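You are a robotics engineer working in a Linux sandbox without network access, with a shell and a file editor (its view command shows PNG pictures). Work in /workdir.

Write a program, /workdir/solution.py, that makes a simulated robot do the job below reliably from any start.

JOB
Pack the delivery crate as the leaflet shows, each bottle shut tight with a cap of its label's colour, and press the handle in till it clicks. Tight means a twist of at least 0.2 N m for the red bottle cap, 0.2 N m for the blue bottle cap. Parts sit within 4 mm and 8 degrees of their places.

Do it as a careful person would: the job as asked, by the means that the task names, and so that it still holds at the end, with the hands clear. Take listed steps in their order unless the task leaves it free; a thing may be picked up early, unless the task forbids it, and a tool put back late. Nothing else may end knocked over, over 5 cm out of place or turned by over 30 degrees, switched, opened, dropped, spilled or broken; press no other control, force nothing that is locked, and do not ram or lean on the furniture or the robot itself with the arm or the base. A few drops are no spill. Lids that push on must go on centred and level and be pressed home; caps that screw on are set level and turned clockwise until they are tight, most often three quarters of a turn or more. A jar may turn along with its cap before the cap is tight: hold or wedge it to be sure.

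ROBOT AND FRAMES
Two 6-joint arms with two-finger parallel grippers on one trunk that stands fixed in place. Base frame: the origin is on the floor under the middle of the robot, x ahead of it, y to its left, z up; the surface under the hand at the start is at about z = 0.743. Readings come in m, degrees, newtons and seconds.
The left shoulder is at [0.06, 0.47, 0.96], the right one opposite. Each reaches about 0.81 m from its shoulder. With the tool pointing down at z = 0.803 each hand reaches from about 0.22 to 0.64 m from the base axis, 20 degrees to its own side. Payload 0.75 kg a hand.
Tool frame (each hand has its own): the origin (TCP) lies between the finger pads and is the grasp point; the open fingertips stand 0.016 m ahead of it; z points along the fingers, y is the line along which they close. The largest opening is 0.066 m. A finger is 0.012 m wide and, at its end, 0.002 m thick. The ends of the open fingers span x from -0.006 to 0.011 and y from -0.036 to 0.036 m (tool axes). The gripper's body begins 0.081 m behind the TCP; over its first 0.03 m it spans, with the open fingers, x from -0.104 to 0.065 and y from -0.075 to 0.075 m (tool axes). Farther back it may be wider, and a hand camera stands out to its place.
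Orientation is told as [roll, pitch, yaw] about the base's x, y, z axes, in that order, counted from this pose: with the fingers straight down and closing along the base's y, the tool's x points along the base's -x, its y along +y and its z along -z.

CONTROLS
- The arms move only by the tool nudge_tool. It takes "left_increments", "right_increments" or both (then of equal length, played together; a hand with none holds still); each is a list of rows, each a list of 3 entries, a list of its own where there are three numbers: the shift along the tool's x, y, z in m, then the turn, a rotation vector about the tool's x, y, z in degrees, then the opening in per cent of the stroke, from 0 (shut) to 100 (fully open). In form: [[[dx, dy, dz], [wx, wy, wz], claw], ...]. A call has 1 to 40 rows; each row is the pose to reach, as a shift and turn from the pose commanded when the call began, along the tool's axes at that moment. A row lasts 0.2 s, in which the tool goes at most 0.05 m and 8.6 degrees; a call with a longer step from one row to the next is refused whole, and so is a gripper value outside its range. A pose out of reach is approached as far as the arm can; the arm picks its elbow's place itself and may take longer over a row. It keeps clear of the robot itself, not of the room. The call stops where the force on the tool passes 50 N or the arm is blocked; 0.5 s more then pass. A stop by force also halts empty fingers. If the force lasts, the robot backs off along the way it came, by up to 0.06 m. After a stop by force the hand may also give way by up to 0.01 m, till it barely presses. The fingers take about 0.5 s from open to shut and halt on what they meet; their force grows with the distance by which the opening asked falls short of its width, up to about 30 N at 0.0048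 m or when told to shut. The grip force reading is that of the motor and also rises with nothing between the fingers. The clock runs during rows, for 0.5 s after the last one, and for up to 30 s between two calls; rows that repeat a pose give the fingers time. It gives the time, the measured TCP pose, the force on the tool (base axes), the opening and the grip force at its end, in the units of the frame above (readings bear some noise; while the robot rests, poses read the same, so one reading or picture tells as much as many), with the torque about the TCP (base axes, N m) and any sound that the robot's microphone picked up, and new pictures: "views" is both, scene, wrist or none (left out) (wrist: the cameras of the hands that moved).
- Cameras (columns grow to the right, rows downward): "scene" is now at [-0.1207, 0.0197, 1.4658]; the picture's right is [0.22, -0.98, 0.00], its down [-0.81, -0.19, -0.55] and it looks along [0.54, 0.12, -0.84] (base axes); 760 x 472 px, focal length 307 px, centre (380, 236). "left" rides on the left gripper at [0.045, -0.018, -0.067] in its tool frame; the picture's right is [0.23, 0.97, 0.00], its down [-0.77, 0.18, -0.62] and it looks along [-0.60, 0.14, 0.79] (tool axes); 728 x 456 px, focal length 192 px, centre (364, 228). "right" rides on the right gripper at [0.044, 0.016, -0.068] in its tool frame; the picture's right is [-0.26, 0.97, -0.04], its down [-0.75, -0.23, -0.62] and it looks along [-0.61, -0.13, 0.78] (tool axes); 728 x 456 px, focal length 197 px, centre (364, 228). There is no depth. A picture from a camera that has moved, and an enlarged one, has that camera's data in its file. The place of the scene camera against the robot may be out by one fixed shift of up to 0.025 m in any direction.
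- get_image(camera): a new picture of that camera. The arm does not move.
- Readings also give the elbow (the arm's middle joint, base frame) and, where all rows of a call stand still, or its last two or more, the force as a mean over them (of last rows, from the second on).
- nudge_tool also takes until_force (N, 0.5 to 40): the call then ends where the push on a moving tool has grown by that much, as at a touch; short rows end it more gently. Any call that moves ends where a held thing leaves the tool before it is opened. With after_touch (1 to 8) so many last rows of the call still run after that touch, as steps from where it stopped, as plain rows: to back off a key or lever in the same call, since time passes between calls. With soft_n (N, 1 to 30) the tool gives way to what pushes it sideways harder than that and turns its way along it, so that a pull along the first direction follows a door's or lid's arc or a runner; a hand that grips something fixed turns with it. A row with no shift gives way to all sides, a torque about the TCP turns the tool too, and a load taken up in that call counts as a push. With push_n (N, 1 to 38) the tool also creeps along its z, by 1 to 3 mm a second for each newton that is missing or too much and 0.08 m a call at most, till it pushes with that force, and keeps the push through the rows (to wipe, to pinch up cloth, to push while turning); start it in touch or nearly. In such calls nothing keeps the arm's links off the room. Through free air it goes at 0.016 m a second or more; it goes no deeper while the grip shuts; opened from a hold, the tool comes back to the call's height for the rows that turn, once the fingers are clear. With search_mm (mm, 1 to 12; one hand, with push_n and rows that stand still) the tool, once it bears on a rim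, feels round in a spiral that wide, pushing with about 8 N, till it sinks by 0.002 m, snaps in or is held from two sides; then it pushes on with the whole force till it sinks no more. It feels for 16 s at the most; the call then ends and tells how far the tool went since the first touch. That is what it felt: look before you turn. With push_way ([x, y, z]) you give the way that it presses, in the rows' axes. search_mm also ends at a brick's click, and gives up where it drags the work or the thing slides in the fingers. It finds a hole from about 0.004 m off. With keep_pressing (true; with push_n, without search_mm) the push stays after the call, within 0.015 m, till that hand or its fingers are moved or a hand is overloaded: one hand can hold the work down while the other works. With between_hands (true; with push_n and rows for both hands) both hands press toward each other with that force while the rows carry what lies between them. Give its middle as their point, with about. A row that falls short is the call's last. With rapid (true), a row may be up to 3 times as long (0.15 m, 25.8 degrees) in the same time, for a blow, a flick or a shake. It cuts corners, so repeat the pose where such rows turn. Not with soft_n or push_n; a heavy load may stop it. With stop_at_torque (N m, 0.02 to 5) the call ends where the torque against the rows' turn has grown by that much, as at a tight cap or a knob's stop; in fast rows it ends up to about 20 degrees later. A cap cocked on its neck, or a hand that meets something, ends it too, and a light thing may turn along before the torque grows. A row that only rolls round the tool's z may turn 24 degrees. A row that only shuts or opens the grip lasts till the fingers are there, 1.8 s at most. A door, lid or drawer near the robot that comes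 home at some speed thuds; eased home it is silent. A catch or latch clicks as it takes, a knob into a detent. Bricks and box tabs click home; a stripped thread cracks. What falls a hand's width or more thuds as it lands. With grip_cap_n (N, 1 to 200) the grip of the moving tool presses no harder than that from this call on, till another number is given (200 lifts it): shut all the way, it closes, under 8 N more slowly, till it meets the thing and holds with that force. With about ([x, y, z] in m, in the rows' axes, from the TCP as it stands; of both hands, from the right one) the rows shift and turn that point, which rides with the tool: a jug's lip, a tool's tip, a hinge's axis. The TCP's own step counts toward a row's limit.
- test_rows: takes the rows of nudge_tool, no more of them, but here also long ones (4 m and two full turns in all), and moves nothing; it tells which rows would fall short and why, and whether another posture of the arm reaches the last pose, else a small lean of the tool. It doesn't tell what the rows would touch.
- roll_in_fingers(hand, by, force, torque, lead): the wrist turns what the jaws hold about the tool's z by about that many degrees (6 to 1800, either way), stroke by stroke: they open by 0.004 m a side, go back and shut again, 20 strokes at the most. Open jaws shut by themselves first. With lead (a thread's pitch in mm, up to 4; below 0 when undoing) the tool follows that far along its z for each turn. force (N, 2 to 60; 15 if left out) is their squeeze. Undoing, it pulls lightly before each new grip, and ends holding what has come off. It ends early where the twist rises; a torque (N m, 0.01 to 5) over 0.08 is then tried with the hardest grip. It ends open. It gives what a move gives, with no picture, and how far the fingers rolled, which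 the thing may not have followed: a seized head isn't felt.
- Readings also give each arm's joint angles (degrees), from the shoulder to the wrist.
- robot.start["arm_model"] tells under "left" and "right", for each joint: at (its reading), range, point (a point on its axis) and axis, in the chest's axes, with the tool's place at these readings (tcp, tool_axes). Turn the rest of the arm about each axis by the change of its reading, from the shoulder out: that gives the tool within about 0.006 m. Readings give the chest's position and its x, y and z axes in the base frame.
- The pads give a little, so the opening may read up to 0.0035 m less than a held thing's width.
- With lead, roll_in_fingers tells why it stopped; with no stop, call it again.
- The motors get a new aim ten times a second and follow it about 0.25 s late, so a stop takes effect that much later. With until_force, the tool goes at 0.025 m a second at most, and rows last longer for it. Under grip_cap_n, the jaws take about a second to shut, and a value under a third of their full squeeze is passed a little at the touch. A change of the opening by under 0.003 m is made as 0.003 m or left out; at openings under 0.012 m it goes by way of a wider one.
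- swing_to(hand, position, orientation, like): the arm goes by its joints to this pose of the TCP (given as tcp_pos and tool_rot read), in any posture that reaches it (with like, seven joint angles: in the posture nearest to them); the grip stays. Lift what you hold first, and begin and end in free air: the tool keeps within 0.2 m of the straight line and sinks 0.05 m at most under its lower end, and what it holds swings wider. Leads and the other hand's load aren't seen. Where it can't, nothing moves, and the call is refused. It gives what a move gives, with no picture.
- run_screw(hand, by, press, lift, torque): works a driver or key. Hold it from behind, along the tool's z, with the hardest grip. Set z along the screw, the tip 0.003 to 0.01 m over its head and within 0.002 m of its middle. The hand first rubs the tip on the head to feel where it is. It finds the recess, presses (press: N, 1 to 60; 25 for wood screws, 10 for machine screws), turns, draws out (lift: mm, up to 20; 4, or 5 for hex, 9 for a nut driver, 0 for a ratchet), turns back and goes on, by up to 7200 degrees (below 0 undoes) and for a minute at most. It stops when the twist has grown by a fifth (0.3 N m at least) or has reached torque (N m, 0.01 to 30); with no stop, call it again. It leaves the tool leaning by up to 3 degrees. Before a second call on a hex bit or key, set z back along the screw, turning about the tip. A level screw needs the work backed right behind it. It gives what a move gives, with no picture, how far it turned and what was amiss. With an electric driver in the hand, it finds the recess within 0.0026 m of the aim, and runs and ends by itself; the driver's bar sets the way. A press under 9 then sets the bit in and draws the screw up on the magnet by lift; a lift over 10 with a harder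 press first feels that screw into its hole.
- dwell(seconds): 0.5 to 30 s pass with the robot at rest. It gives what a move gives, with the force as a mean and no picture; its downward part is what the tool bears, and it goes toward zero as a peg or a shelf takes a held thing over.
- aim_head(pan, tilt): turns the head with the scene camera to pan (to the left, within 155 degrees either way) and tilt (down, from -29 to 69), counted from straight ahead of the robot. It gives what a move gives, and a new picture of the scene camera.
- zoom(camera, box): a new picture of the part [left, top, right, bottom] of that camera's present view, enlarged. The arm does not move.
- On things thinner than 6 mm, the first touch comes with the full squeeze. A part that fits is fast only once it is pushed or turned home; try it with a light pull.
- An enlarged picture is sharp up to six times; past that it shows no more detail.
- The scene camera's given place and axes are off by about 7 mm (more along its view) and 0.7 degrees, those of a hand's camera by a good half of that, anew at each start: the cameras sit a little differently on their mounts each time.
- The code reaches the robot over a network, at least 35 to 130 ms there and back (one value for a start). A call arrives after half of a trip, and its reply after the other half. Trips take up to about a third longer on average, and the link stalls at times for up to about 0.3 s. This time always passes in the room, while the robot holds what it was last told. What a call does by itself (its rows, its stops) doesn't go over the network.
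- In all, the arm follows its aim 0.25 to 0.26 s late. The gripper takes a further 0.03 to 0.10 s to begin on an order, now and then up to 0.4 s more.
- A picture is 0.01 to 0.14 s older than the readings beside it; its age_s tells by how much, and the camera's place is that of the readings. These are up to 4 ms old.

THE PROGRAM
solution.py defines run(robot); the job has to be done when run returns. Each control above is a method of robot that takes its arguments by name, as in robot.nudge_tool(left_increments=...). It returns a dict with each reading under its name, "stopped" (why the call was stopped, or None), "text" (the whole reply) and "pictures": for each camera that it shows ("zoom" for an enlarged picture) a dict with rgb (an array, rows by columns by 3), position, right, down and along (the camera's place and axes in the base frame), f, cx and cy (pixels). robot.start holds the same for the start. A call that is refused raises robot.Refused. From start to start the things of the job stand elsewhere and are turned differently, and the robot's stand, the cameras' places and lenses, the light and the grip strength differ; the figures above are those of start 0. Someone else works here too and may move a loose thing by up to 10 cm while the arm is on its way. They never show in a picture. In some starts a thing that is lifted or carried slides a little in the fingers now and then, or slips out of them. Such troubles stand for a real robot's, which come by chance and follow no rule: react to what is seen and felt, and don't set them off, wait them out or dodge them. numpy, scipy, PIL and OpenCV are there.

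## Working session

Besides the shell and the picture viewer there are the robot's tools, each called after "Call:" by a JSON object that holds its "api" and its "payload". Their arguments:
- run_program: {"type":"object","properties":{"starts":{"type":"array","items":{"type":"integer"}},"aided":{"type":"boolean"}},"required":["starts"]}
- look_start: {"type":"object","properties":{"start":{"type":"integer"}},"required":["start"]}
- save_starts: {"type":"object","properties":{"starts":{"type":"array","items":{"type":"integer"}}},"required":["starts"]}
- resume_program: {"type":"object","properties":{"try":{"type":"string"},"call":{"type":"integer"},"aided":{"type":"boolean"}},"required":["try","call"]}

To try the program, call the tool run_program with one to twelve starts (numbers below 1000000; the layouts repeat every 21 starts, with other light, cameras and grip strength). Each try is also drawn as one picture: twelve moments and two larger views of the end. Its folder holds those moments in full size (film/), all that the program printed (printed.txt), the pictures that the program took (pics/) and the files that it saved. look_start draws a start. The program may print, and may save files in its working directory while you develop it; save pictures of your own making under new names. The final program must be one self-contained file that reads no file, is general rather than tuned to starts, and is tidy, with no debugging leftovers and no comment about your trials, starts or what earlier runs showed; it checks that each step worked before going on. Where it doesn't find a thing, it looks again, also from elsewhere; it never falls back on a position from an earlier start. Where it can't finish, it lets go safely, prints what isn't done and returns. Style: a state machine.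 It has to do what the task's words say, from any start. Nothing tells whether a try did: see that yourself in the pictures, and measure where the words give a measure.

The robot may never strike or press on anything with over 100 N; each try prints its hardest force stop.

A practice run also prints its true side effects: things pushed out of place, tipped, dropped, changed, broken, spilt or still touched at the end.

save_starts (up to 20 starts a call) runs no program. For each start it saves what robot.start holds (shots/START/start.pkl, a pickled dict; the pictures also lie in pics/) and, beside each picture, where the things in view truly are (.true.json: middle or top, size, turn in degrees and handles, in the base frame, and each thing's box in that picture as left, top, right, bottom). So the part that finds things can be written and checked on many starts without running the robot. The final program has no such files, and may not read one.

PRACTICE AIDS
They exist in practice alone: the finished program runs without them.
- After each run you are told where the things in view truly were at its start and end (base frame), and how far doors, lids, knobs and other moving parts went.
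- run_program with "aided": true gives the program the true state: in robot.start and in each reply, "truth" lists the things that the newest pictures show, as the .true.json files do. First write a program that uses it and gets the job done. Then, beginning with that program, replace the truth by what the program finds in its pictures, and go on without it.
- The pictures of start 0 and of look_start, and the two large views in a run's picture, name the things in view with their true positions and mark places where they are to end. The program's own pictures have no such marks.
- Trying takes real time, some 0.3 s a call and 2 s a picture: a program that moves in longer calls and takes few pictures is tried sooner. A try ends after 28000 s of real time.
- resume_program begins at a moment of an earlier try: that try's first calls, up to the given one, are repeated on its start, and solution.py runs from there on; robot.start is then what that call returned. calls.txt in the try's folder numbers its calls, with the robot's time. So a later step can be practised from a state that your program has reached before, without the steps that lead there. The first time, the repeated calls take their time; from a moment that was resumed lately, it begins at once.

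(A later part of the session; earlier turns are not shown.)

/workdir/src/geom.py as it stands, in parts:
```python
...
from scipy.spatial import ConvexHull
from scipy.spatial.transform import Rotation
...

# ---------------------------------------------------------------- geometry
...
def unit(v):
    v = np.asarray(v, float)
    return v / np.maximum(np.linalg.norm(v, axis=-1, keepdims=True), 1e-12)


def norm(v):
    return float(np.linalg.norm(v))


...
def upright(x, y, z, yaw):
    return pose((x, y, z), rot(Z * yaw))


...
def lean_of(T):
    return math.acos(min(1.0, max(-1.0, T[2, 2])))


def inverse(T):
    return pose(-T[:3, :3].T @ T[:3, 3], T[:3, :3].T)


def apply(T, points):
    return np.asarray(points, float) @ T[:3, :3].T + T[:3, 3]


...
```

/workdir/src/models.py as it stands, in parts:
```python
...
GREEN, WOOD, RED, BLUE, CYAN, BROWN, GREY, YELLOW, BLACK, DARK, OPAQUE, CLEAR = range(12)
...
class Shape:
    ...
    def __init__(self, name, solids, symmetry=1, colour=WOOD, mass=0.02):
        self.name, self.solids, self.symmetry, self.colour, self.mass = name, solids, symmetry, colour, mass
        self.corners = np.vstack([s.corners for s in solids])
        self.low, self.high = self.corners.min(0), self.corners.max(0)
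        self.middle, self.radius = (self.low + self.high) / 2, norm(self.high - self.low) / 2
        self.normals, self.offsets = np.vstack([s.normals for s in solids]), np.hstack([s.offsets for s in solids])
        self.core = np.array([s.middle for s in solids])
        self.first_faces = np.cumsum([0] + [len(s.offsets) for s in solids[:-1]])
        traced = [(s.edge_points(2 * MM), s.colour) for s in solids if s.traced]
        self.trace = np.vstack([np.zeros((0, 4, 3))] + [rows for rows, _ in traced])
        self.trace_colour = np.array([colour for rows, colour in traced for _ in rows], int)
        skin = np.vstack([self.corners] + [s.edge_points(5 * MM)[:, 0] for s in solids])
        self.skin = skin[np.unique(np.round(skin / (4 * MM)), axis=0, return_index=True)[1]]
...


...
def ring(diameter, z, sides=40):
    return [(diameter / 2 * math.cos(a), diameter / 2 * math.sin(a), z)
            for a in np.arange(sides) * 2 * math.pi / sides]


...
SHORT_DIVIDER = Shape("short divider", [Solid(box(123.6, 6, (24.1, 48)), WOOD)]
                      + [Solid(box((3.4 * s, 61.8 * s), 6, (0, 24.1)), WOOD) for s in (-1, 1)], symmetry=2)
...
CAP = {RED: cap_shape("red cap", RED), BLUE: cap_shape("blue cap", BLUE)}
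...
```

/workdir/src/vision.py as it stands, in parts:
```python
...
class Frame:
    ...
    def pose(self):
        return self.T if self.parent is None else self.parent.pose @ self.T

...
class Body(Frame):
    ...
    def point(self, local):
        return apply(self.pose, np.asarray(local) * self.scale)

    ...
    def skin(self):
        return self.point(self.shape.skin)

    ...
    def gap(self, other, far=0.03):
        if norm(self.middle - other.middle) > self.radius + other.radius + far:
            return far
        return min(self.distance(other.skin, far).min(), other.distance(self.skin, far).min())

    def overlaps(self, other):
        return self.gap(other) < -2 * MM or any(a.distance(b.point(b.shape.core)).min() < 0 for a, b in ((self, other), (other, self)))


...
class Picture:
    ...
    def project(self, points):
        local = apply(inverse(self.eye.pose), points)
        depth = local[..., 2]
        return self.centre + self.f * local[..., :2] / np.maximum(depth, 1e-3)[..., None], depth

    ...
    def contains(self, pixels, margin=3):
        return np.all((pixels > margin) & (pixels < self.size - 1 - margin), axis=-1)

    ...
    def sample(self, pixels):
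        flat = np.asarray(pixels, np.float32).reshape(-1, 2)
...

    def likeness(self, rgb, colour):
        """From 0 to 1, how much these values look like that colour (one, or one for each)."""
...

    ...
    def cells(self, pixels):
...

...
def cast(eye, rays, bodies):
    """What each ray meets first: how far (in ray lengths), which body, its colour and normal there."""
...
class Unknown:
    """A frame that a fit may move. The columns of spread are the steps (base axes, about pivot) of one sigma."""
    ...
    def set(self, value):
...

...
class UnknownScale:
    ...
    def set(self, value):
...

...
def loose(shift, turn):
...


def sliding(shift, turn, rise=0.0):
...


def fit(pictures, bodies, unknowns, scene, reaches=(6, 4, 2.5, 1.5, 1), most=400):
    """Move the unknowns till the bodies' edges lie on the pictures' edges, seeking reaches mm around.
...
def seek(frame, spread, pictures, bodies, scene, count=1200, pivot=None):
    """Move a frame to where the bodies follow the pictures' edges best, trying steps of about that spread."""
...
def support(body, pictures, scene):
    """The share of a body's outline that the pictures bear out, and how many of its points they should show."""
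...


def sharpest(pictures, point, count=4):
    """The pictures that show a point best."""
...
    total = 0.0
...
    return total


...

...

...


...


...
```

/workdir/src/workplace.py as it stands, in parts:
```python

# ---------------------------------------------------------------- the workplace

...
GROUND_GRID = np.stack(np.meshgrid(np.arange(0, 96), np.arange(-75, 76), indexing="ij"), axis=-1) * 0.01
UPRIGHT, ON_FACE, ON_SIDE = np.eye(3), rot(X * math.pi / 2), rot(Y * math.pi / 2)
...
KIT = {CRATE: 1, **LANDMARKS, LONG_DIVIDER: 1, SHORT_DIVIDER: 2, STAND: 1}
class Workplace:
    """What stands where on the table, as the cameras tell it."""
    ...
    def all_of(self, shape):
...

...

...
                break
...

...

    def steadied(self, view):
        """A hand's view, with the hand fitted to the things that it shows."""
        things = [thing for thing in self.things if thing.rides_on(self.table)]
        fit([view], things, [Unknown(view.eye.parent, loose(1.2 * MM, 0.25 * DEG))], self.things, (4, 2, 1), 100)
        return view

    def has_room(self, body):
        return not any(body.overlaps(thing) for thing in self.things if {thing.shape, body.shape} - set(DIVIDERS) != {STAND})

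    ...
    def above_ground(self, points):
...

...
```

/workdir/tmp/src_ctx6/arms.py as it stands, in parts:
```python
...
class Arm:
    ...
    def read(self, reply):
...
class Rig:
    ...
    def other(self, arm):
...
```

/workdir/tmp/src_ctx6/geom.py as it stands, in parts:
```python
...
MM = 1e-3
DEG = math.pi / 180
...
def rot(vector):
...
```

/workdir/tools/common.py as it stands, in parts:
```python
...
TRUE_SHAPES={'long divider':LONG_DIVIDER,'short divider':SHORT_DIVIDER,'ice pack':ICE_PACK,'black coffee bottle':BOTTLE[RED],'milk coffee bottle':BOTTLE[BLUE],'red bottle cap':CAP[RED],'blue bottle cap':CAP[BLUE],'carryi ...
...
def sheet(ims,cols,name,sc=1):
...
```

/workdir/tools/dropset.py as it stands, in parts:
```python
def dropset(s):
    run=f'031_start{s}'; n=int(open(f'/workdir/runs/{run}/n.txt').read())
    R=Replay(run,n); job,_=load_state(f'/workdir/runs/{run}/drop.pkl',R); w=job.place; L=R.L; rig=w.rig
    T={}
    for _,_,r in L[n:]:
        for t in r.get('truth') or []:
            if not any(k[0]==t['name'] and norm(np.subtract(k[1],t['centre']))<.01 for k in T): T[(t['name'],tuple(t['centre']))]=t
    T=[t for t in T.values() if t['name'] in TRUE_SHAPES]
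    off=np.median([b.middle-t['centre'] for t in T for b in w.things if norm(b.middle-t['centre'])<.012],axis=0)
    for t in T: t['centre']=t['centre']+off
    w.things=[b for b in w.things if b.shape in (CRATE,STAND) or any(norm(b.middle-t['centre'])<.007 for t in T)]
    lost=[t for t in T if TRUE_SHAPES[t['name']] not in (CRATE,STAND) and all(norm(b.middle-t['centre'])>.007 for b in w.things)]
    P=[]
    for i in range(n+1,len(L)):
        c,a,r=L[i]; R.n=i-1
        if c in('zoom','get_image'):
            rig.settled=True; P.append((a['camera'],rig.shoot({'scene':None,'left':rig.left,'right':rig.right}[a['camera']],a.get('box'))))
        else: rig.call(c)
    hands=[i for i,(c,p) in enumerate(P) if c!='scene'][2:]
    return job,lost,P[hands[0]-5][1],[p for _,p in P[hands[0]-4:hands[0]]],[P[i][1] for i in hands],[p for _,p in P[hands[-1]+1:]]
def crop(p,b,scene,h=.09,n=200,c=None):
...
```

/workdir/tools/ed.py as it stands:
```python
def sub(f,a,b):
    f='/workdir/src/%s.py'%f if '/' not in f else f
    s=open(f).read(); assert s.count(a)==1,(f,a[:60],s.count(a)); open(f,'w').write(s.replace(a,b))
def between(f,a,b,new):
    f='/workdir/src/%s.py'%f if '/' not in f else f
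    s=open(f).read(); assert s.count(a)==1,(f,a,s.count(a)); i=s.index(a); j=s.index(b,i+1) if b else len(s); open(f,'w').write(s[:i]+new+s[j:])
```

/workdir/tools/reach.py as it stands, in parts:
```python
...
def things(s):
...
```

```bash
cd /workdir && cp -r src tmp/src_ctx6 && cat >> src/vision.py <<'E'


def gain(body, pictures, scene):
    """For how many more pixels the colour is accounted for with a body than without it."""
    total = 0.0
    for picture, (sign, extra) in itertools.product(pictures, ((1, [body]), (-1, []))):
        rows, columns = picture.cells(picture.project(body.point(body.shape.corners))[0])
        pixels = np.mgrid[columns.min():columns.max() + 1, rows.min():rows.max() + 1].reshape(2, -1).T
        colours = cast(picture.eye.pose[:3, 3], picture.rays(pixels), extra + scene + picture.robot_parts)[2]
        total += sign * picture.likeness(picture.sample(pixels), colours).sum()
    return total


class Clues:
    """Where a picture shows a shape's colours (above zero) and where it shows just the known scene (below zero)."""

    def __init__(self, picture, shape, scene):
        rgb = picture.rgb[::2, ::2]
        rays = picture.rays(2 * np.argwhere(np.ones(rgb.shape[:2]))[:, ::-1])
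        depth, _, known, _ = cast(picture.eye.pose[:3, 3], rays, scene + picture.robot_parts)
        self.picture, self.depth = picture, depth.reshape(rgb.shape[:2])
        self.maps = np.zeros((OPAQUE, *self.depth.shape), np.float16)
        usual = np.minimum(1, 1.6 * picture.likeness(rgb, known.reshape(self.depth.shape)))
        for colour in set(shape.flesh_colour):
            like = np.minimum(1, 1.6 * picture.likeness(rgb, colour))
            self.maps[colour] = ndimage.gaussian_filter(like * (1 - 0.8 * usual) - (1 - like) * usual, 1)

    def at(self, points, colours):
        pixels, depth = self.picture.project(points)
        rows, columns = (cell // 2 for cell in self.picture.cells(pixels))
        shown = self.picture.contains(pixels, 0) & (depth > 0) & (depth < self.depth[rows, columns])
        return self.maps[colours, rows, columns] * np.float32(shown)


def tumble(shape, scale, level, spot, clues, flat):
    """The two poses in which a thing that covers a spot fills the clues best: resting on one of its faces, or leaning any way."""
    random, count, flesh = np.random.default_rng(0), 4000, (shape.flesh - shape.middle) * scale
    rests = Rotation.create_group("O")[random.integers(24, size=count)]
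    turns = Rotation.from_rotvec(random.normal(0, 9, (count, 3)) * (Z if flat else 1)) * rests
    places = spot - turns.apply(random.choice(flesh[shape.flesh_colour == shape.colour], count))
    feet = ((shape.corners - shape.middle) @ turns.as_matrix()[:, 2].T).min(0) * scale
    places[:, 2] = np.maximum(level - feet, places[:, 2] * (np.arange(count) % 2))
    spread = sliding(0.012, 0.35, 0.004) if flat else loose(0.012, 0.35)
    for keep, width in ((150, 1), (80, 0.7), (50, 0.5), (30, 0.35), (20, 0.25), (12, 0.15), (12, 0.1), (2, 0)):
        points = flesh @ turns.as_matrix().transpose(0, 2, 1) + places[:, None]
        scores = np.mean([clue.at(points, shape.flesh_colour) for clue in clues], axis=(0, 2))
        scores -= 30 * np.maximum(0, level - points[..., 2].min(1))
        heirs = scores.reshape(count, -1).argmax(1) + np.arange(0, len(scores), len(scores) // count)
        rows, count = np.repeat(heirs[np.argsort(-scores[heirs])[:keep]], 2400 // keep if width else 1), keep
        steps = random.normal(size=(len(rows), 6)) * spread * width * random.random((len(rows), 1)) ** 0.5
        places, turns = places[rows] + steps[:, :3], Rotation.from_rotvec(steps[:, 3:]) * turns[rows]
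    return [pose(place, turn) @ pose(-shape.middle * scale) for place, turn in zip(places, turns.as_matrix())]


def hollowness(cap, pictures):
    """Above zero where a cap shows its hollow on the side supposed to be its top, or its top on the other."""
    votes = [0.0]
    for picture, (z, sign) in itertools.product(pictures, ((cap.shape.high[2], 1), (0, -1))):
        eye, middle = picture.eye.pose[:3, 3], cap.point(Z * z)
        if sign * unit(eye - middle) @ cap.pose[:3, 2] > 0.3:
            rim, inside = (picture.sample(picture.project(cap.point(np.multiply(ring(d, z / MM), MM)))[0]).max(-1) for d in (31.5, 24))
            votes.append(sign * (math.log(np.median(rim) / (np.percentile(inside, 30) + 1)) - 0.12))
    return sum(votes)
E
PYTHONPATH=tools python3 - <<'E'
from ed import *
sub('models',"""        self.skin = skin[np.unique(np.round(skin / (4 * MM)), axis=0, return_index=True)[1]]
""","""        self.skin = skin[np.unique(np.round(skin / (4 * MM)), axis=0, return_index=True)[1]]
        points = qmc.scale(qmc.Halton(3, scramble=False).random(1200), self.low, self.high)
        inside = np.array([(points @ s.normals.T < s.offsets).all(1) & (s.colour < OPAQUE) for s in solids])
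        rows = np.flatnonzero(inside.any(0))[:100]
        self.flesh, self.flesh_colour = points[rows], np.array([solids[k].colour for k in inside.argmax(0)[rows]], int)
""")
sub('geom',"from scipy.spatial.transform import Rotation\n","from scipy.spatial.transform import Rotation\nfrom scipy.stats import qmc\n")
sub('workplace','''    def steadied(self, view):''','''    def rummage(self, shape, pictures):
        """Add a thing that may have fallen any way, seeking where the pictures show its colour unaccounted for."""
        level, scale, found = self.table.T[2, 3], self.crate.scale, [(0.55, None)]
        clues = {picture: Clues(picture, shape, self.things) for picture in pictures}
        grid = np.array([(x, y, level + z * MM) for x, y in GROUND_GRID[15:85].reshape(-1, 2) for z in (4, 12, 25, 40, 60, 80, 100, 120, 145)])
        votes = np.array([clue.at(grid, shape.colour) for clue in clues.values()])
        promise = votes.sum(0) / (np.count_nonzero(votes, axis=0) + 2) * np.where(self.above_ground(grid) > 0, 1, 0.3)
        for _ in range(8):
            near = np.linalg.norm(grid - grid[promise.argmax()], axis=1) < 0.015 + min(0.05, shape.radius)
            if promise.max() < 0.15 or found[0][0] > 0.75:
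                break
            spot, promise[near] = np.average(grid[near], 0, np.maximum(promise[near], 0) ** 3), 0
            witnesses = sharpest(pictures, spot, 7)
            for flat in (True, False)[:len(witnesses)]:
                for T in tumble(shape, scale, level, spot, [clues[picture] for picture in witnesses], flat):
                    for turn in (0, math.pi / 4)[:1 + (shape.symmetry == 4)]:
                        body = Body(shape, inverse(self.table.T) @ T @ upright(0, 0, 0, turn), self.table, scale)
                        found.append((self.settle(body, witnesses[-5:], flat), body))
            found.sort(key=lambda item: -item[0])
        self.things += filter(None, [found[0][1]])

    def settle(self, body, pictures, flat=True):
        """Fit a body that was just found, whichever end up suits the pictures better. Gives how likely it is to lie so."""
        spread, trials = sliding(4 * MM, 6 * DEG, 2 * MM) if flat else loose(4 * MM, 6 * DEG), []
        for _ in range(2):
            seek(body, spread, pictures, [body], self.things, 400, body.middle)
            fit(pictures, [body], [Unknown(body, spread, body.middle)], self.things, (4, 3, 2, 1), 200)
            share, length = support(body, pictures, self.things)
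            cue = -hollowness(body, pictures) if body.shape in CAP.values() else gain(body, pictures, self.things)
            trials.append((share * length / (length + 15), cue, body.T))
            body.T = body.T @ pose(2 * body.shape.middle * body.scale, rot(X * math.pi))
        share, _, body.T = max(trials, key=lambda trial: trial[abs(trials[0][0] - trials[1][0]) < 0.1])
        sunk = self.table.T[2, 3] - body.skin[:, 2].min()
        borne = flat and sunk > -4 * MM or min(body.gap(thing) for thing in self.things) < 5 * MM
        return share - 0.05 * (not flat) - 0.15 * (not borne) - 0.3 * (sunk > 4 * MM or not self.has_room(body))

    def steadied(self, view):''')
E
cat > tools/t47.py <<'E'
exec(open('/workdir/tools/dev.py').read()); exec(open('/workdir/tools/dropset.py').read())
ims=[]; ok=0; LOG=[]
_s=Workplace.settle
def settle(w,b,p,flat=True): r=_s(w,b,p,flat); LOG.append(r); return r
Workplace.settle=settle
for s in map(int,sys.argv[2:]):
    job,lost,ov,tiles,views,zooms=dropset(s); w=job.place; views=[w.steadied(v) for v in views]
    for shape in KIT:
        for _ in range(KIT[shape]-len(w.all_of(shape))):
            t0=time.time(); n=len(w.things); LOG.clear(); w.rummage(shape,tiles+views); c=[t for t in lost if TRUE_SHAPES[t['name']] is shape]; sc=np.array(sorted(LOG)[::-1][:3])
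            if len(w.things)==n: print(s,shape.name,'none',sc,'%.0fs'%(time.time()-t0)); continue
            b=w.things[-1]; t=min(c,key=lambda t:norm(t['centre']-b.middle)) if c else dict(centre=b.middle*0,tilt=-1); lean=lean_of(b.pose)/DEG
            if shape is SHORT_DIVIDER: lean=180-lean
            if norm(b.middle-t['centre'])>4.5*MM or sc[0]<.7 or abs(lean-t['tilt'])>6:
                print(s,'%-13s d %3.0f lean %3.0f/%3d'%(shape.name,norm(b.middle-t['centre'])/MM,lean,t['tilt']),sc,'%.0fs'%(time.time()-t0),flush=True)
                ims+=[crop(sharpest(p,b.middle,1)[0],b,w.things,n=160,h=max(.04,b.radius*1.1)) for p in (tiles,views) if sharpest(p,b.middle,1)]
            else: ok+=1
print('ok',ok)
if ims: sheet(ims,8,'/workdir/tmp/'+sys.argv[1]+'.jpg')
E
cd tools; export OMP_NUM_THREADS=1; (python3 t47.py h5 13 14 15 16 > ../tmp/a.txt 2>&1 &  python3 t47.py h6 17 18 19 20 > ../tmp/b.txt 2>&1; wait); cat ../tmp/a.txt ../tmp/b.txt
```

```text
13 red cap none [0.41 0.4  0.37] 17s
14 blue bottle   d 305 lean   0/ 90 [0.57 0.57 0.57] 44s
14 blue cap      d   0 lean   2/  0 [0.7  0.46 0.45] 21s
15 blue bottle   d   1 lean   0/  0 [0.65 0.64 0.64] 40s
15 red cap none [0.53 0.48 0.38] 16s
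15 short divider none [0.48 0.47 0.47] 19s
16 red cap none [0.41 0.37 0.34] 18s
16 long divider  d 124 lean 174/ 90 [0.6  0.52 0.43] 22s
16 short divider none [0.43 0.42 0.41] 20s
16 short divider none [0.43 0.42 0.41] 19s
ok 21
17 blue bottle   d   2 lean   0/  0 [0.68 0.68 0.68] 42s
17 red cap       d   1 lean 180/  0 [0.92 0.91 0.71] 4s
17 short divider none [0.51 0.51 0.35] 22s
18 red cap none [0.42 0.37 0.34] 16s
18 blue cap none [0.37 0.35 0.35] 21s
20 blue cap      d   2 lean 179/  0 [0.69 0.57 0.43] 19s
20 blue cap none [0.35 0.34 0.32] 19s
20 long divider  d   2 lean 157/ 24 [0.78 0.77 0.4 ] 14s
ok 20
```

```bash
cd /workdir && cat > tools/t48.py <<'E'
exec(open('/workdir/tools/dev.py').read()); exec(open('/workdir/tools/dropset.py').read())
ims=[]
_s=Workplace.settle; _t=tumble
def settle(w,b,p,flat=True):
    d0=norm(b.middle-c)/MM; r=_s(w,b,p,flat)
    if d0<80: print('     flat',flat,'d0 %.0f d %.0f lean %.0f score %.2f'%(d0,norm(b.middle-c)/MM,lean_of(b.pose)/DEG,r),'sup %.2f %d'%support(b,p,w.things),'room',w.has_room(b),'low %.0f'%((b.skin[:,2].min()-w.table.T[2,3])/MM))
    return r
def tumble(shape,scale,level,spot,clues,flat):
    if flat: print('  seed d %.0f'%(norm(spot-c)/MM))
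    return _t(shape,scale,level,spot,clues,flat)
Workplace.settle=settle
for a in sys.argv[2:]:
    s,name=a.split(':'); job,lost,ov,tiles,views,zooms=dropset(int(s)); w=job.place; views=[w.steadied(v) for v in views]
    t=[t for t in lost if t['name'].startswith(name)][0]; c=t['centre']; print(a,'above',w.above_ground(c[None])); w.rummage(TRUE_SHAPES[t['name']],tiles+views)
    ims+=[crop(p,None,[],c=c,n=160) for p in sharpest(tiles+views,c,7)]
sheet(ims,7,'/workdir/tmp/'+sys.argv[1]+'.jpg')
E
cd tools; export OMP_NUM_THREADS=1; (python3 t48.py h7 16:red 15:short 14:milk > ../tmp/a.txt 2>&1 &  python3 t48.py h8 17:short 16:long 15:red > ../tmp/b.txt 2>&1; wait); cat ../tmp/a.txt ../tmp/b.txt | grep -v "seed d [0-9][0-9][0-9]"; python3 mont.py ../tmp/h9.jpg 1 1 ../tmp/h7.jpg ../tmp/h8.jpg
```

```text
16:red above [0.01]
  seed d 4
     flat True d0 2 d 1 lean 0 score 0.78 sup 0.83 220 room True low -0
     flat True d0 9 d 2 lean 90 score 0.21 sup 0.55 213 room True low -7
     flat False d0 7 d 4 lean 40 score 0.10 sup 0.64 206 room True low -5
     flat False d0 6 d 6 lean 65 score 0.11 sup 0.66 208 room True low -5
15:short above [0.]
  seed d 11
     flat True d0 2 d 1 lean 90 score 0.89 sup 0.91 631 room True low -0
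     flat True d0 23 d 22 lean 180 score 0.43 sup 0.44 703 room True low -3
     flat False d0 16 d 25 lean 145 score 0.46 sup 0.69 392 room True low -3
     flat False d0 19 d 25 lean 145 score 0.45 sup 0.68 393 room True low -2
14:milk above [0.03]
  seed d 13
     flat True d0 4 d 1 lean 90 score 0.44 sup 0.76 507 room False low 0
     flat True d0 4 d 5 lean 90 score 0.39 sup 0.40 532 room True low -4
     flat True d0 4 d 1 lean 90 score 0.44 sup 0.76 506 room False low 0
     flat True d0 4 d 5 lean 90 score 0.38 sup 0.39 526 room True low -4
     flat False d0 4 d 1 lean 90 score 0.39 sup 0.76 503 room False low 0
     flat False d0 4 d 1 lean 90 score 0.41 sup 0.78 502 room False low 0
     flat False d0 4 d 1 lean 90 score 0.38 sup 0.75 506 room False low 0
     flat False d0 4 d 1 lean 90 score 0.41 sup 0.78 499 room False low 0
17:short above [0.03]
16:long above [0.04]
  seed d 36
     flat True d0 20 d 19 lean 180 score 0.01 sup 0.32 898 room False low 39
     flat True d0 19 d 18 lean 180 score 0.00 sup 0.31 886 room False low 38
     flat False d0 31 d 17 lean 148 score 0.07 sup 0.42 767 room True low -12
     flat False d0 33 d 21 lean 146 score 0.05 sup 0.41 751 room True low -12
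15:red above [0.01]
  seed d 5
     flat True d0 12 d 8 lean 90 score 0.14 sup 0.48 179 room True low -4
     flat True d0 12 d 8 lean 90 score 0.16 sup 0.50 183 room True low -4
     flat False d0 10 d 2 lean 49 score 0.38 sup 0.80 141 room True low -10
     flat False d0 11 d 1 lean 46 score 0.38 sup 0.80 157 room True low -11
```

View /workdir/tmp/h9.jpg

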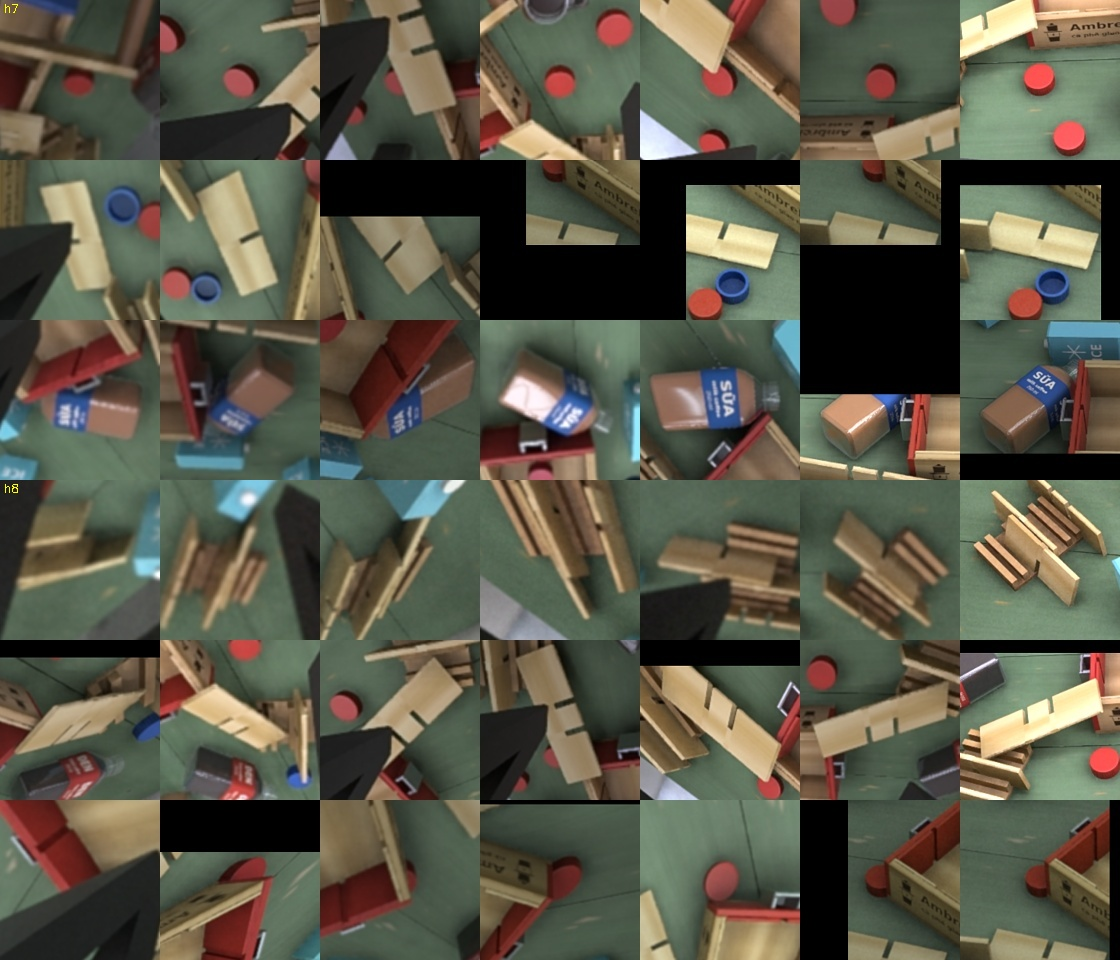

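```bash
cd /workdir && PYTHONPATH=tools python3 - <<'E'
from ed import *
s=open('src/vision.py').read()
a=s.index('def tumble('); b=s.index('def hollowness')
s=s[:a]+'''def tumble(shape, scale, rest, level, spot, clues, random):
    """The pose in which a thing that covers a spot fills the clues best: in a rest on that level, or without one, leaning any way."""
    count, flesh, size = 1600 * (1 + 3 * (rest is None)), (shape.flesh - shape.middle) * scale, shape.high - shape.low
    turns = Rotation.from_quat(random.normal(size=(count, 4)) * (1 if rest is None else (0, 0, 1, 1))).as_matrix()
    turns, spread = (turns, loose(0.012, 0.3)) if rest is None else (turns @ rest, sliding(0.012, 0.3, 0.004))
    places = spot - np.einsum("nij,nj->ni", turns, random.choice(flesh[shape.flesh_colour == shape.colour], count))
    places[:, 2] = np.maximum(level - (flesh @ turns[:, 2].T).min(0), places[:, 2] * (np.arange(count) % 2))
    sights = unit([spot - clue.picture.eye.pose[:3, 3] for clue in clues])
    for keep, width in ((100, 1), (60, 0.8), (40, 0.6), (25, 0.4), (16, 0.3), (10, 0.2), (6, 0.1), (1, 0)):
        points = flesh @ turns.transpose(0, 2, 1) + places[:, None]
        areas = np.abs(sights @ turns) @ unit(1 / size)
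        scores = np.mean([clue.at(points, shape.flesh_colour).mean(1) for clue in clues] * np.sqrt(areas.T), axis=0)
        scores -= 30 * np.maximum(0, level - points[..., 2].min(1))
        heirs = scores.reshape(count, -1).argmax(1) + np.arange(0, len(scores), len(scores) // count)
        rows, count = np.repeat(heirs[np.argsort(-scores[heirs])[:keep]], 1600 // keep), keep
        steps = random.normal(size=(len(rows), 6)) * spread * width * random.random((len(rows), 1))
        places, turns = places[rows] + steps[:, :3], Rotation.from_rotvec(steps[:, 3:]).as_matrix() @ turns[rows]
    return pose(places[0], turns[0]) @ pose(-shape.middle * scale)


'''+s[b:]
open('src/vision.py','w').write(s)
s=open('src/workplace.py').read()
a=s.index('    def rummage('); b=s.index('    def settle(')
s=s[:a]+'''    def rummage(self, shape, pictures):
        """Add a thing that may have fallen any way, seeking where the pictures show its colour unaccounted for."""
        level, scale, best, random = self.table.T[2, 3], self.crate.scale, (0.55, None), np.random.default_rng(0)
        clues = {picture: Clues(picture, shape, self.things) for picture in pictures}
        heights = np.array([4, 12, 25, 40, 60, 80, 100, 120, 145]) * MM
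        grid = np.array([(x, y, level + z) for x, y in GROUND_GRID[ndimage.binary_closing(self.top, iterations=6)] for z in heights])
        votes = np.array([clue.at(grid, shape.colour) for clue in clues.values()])
        promise = votes.sum(0) / (np.count_nonzero(votes, axis=0) + 2) * np.where(self.above_ground(grid) > 0, 1, 0.3)
        for _ in range(5):
            if promise.max() < 0.15 or best[0] > 0.66:
                break
            near = np.linalg.norm(grid - grid[promise.argmax()], axis=1) < 0.015 + min(0.04, shape.radius)
            spot, promise[near] = np.average(grid[near], 0, np.maximum(promise[near], 0) ** 3), 0
            witnesses = sharpest(pictures, spot, 7)
            for rest in (UPRIGHT, ON_FACE, ON_SIDE, None, None) * (len(witnesses) > 1):
                T = tumble(shape, scale, rest, level, spot, [clues[picture] for picture in witnesses], random)
                for turn in (0, math.pi / 4)[:1 + (shape.symmetry == 4)]:
                    body = Body(shape, inverse(self.table.T) @ T @ upright(0, 0, 0, turn), self.table, scale)
                    best = max(best, (self.settle(body, witnesses[-5:], rest is not None), body), key=lambda item: item[0])
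        self.things += filter(None, best[1:])

'''+s[b:]
s=s.replace('''        sunk = self.table.T[2, 3] - body.skin[:, 2].min()
        borne = flat and sunk > -4 * MM or min(body.gap(thing) for thing in self.things) < 5 * MM
        return share - 0.05 * (not flat) - 0.15 * (not borne) - 0.3 * (sunk > 4 * MM or not self.has_room(body))
''','''        height, gap = body.skin[:, 2].min() - self.table.T[2, 3], min(body.gap(thing) for thing in self.things)
        afloat = min(gap, height if flat else gap) > 5 * MM
        return share - 0.05 * (not flat) - 0.15 * afloat - 0.3 * (height < -4 * MM or not self.has_room(body, 5 * MM))
''')
s=s.replace('''    def has_room(self, body):
        return not any(body.overlaps(thing) for''','''    def has_room(self, body, slack=2 * MM):
        return not any(body.overlaps(thing, slack) for''')
open('src/workplace.py','w').write(s)
sub('vision','''    def overlaps(self, other):
        return self.gap(other) < -2 * MM or''','''    def overlaps(self, other, slack):
        return self.gap(other) < -slack or''')
E
sed -i "s/w.things=\[b for b in w.things if b.shape in (CRATE,STAND) or any(norm(b.middle-t\['centre'\])<.007 for t in T)\]/w.things=[b for b in w.things if b.shape in (CRATE,STAND) or any(norm(b.middle-t['centre'])<.007 for t in T) or sum(TRUE_SHAPES[t['name']] is b.shape for t in T)<KIT[b.shape]]/" tools/dropset.py
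cd tools; sed -i "s/views=\[w.steadied(v) for v in views\]$/views=[w.steadied(v) for v in views]; [w.refit(t,sliding(4*MM,4*DEG),sharpest(tiles+views,t.middle)) for t in w.things if t.shape in (CRATE,STAND)]/" t47.py; export OMP_NUM_THREADS=1; (python3 t47.py i1 13 14 15 16 > ../tmp/a.txt 2>&1 &  python3 t47.py i2 17 18 19 20 > ../tmp/b.txt 2>&1; wait); cat ../tmp/a.txt ../tmp/b.txt
```

```text
13 ice pack      d   2 lean  90/ 90 [0.69 0.65 0.64] 6s
15 blue bottle   d   1 lean   0/  0 [0.64 0.64 0.63] 38s
15 red bottle    d   2 lean  90/ 90 [0.7  0.69 0.52] 16s
16 short divider none [0.47 0.45 0.43] 20s
ok 27
17 blue bottle   d   1 lean   0/  0 [0.68 0.68 0.49] 34s
17 red cap       d   1 lean 180/  0 [0.91 0.71 0.71] 5s
17 short divider d   1 lean  21/158 [0.82 0.82 0.42] 18s
18 red cap none [0.42 0.39 0.39] 14s
18 blue cap      d   1 lean 180/180 [0.6  0.55 0.49] 21s
20 long divider none [0.48 0.47 0.4 ] 20s
ok 22
```

```bash
cd /workdir
cat > tools/t49.py <<'E'
exec(open('/workdir/tools/dev.py').read()); exec(open('/workdir/tools/dropset.py').read())
for s in map(int,sys.argv[1:]):
    job,lost,ov,tiles,views,zooms=dropset(s); w=job.place; views=[w.steadied(v) for v in views]
    caps=[(b,0) for b in w.things if b.shape in CAP.values()][:1]
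    for t in lost:
        if 'cap' in t['name'] and t['tilt']!=90:
            b=Body(TRUE_SHAPES[t['name']],pose(t['centre']-Z*.008*w.crate.scale),None,w.crate.scale); fit(sharpest(tiles+views,b.middle,5),[b],[Unknown(b,sliding(.002,0,.001))],w.things,(3,2,1)); caps.append((b,t['tilt']))
    for b,tilt in caps:
        v=[]
        for p in sharpest(tiles+views,b.middle,5):
            pts=[b.point(np.multiply(ring(d,16.1),MM)) for d in (31.5,24)]; eye=p.eye.pose[:3,3]
            rim,ins=(p.sample(p.project(q)[0]) for q in pts); good=min(p.likeness(x,b.shape.colour).mean() for x in (rim,ins))
            v.append('%5.2f%s'%(math.log(np.median(rim.max(-1))/(np.percentile(ins.max(-1),30)+1)),' ' if good>.85 else '?'))
        print(s,b.shape.name[:4],'%3d'%tilt,*v)
E
cd tools; export OMP_NUM_THREADS=1; (python3 t49.py 13 14 15 16 > ../tmp/a.txt 2>&1 &  python3 t49.py 17 18 19 20 > ../tmp/b.txt 2>&1; wait); cat ../tmp/a.txt ../tmp/b.txt | sort -k3 -n
```

```text
13 blue   0 -0.08  -0.04  -0.04  -0.02  -0.04 
13 red    0 -0.06  -0.09  -0.09  -0.05  -0.01 
14 blue   0 -0.07  -0.09  -0.01  -0.01  -0.03 
14 red    0 -0.04  -0.04  -0.04  -0.04  -0.04 
14 red    0 -0.06  -0.06  -0.05  -0.04? -0.03?
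15 red    0  0.00?  0.22?  0.05   0.10?  0.12?
15 red    0 -0.11  -0.11  -0.13  -0.01  -0.02 
16 blue   0 -0.08? -0.08  -0.03  -0.08  -0.03 
16 red    0 -0.08? -0.15  -0.10? -0.09  -0.02 
16 red    0 -0.09   0.28? -0.13  -0.05  -0.02 
17 red    0 -0.10?  1.14? -0.07  -0.09? -0.02 
17 red    0 -0.10? -0.09? -0.08  -0.04  -0.02 
18 red    0 -0.07  -0.09  -0.07  -0.11  -0.06 
18 red    0 -0.11? -0.02? -0.03? -0.03? -0.03?
19 red    0 -0.06   0.13? -0.02  -0.05  -0.02 
19 red    0 -0.08  -0.07  -0.06  -0.01  -0.02 
20 blue   0 -0.12? -0.05  -0.03   0.04  -0.00 
20 red    0 -0.10  -0.09  -0.07  -0.12? -0.06 
20 blue   1 -0.13? -0.07? -0.00? -0.12? -0.06?
13 blue 180  0.39?  0.53?  0.56   0.49   0.96 
13 red  180  0.42?  0.41   0.59?  0.40   0.72 
15 blue 180  0.41   0.59   0.37   0.75   0.77 
18 blue 180  0.29?  0.48?  0.23? -0.01? -0.01?
19 blue 180  0.75   0.65   0.91?  0.74   0.72 
```

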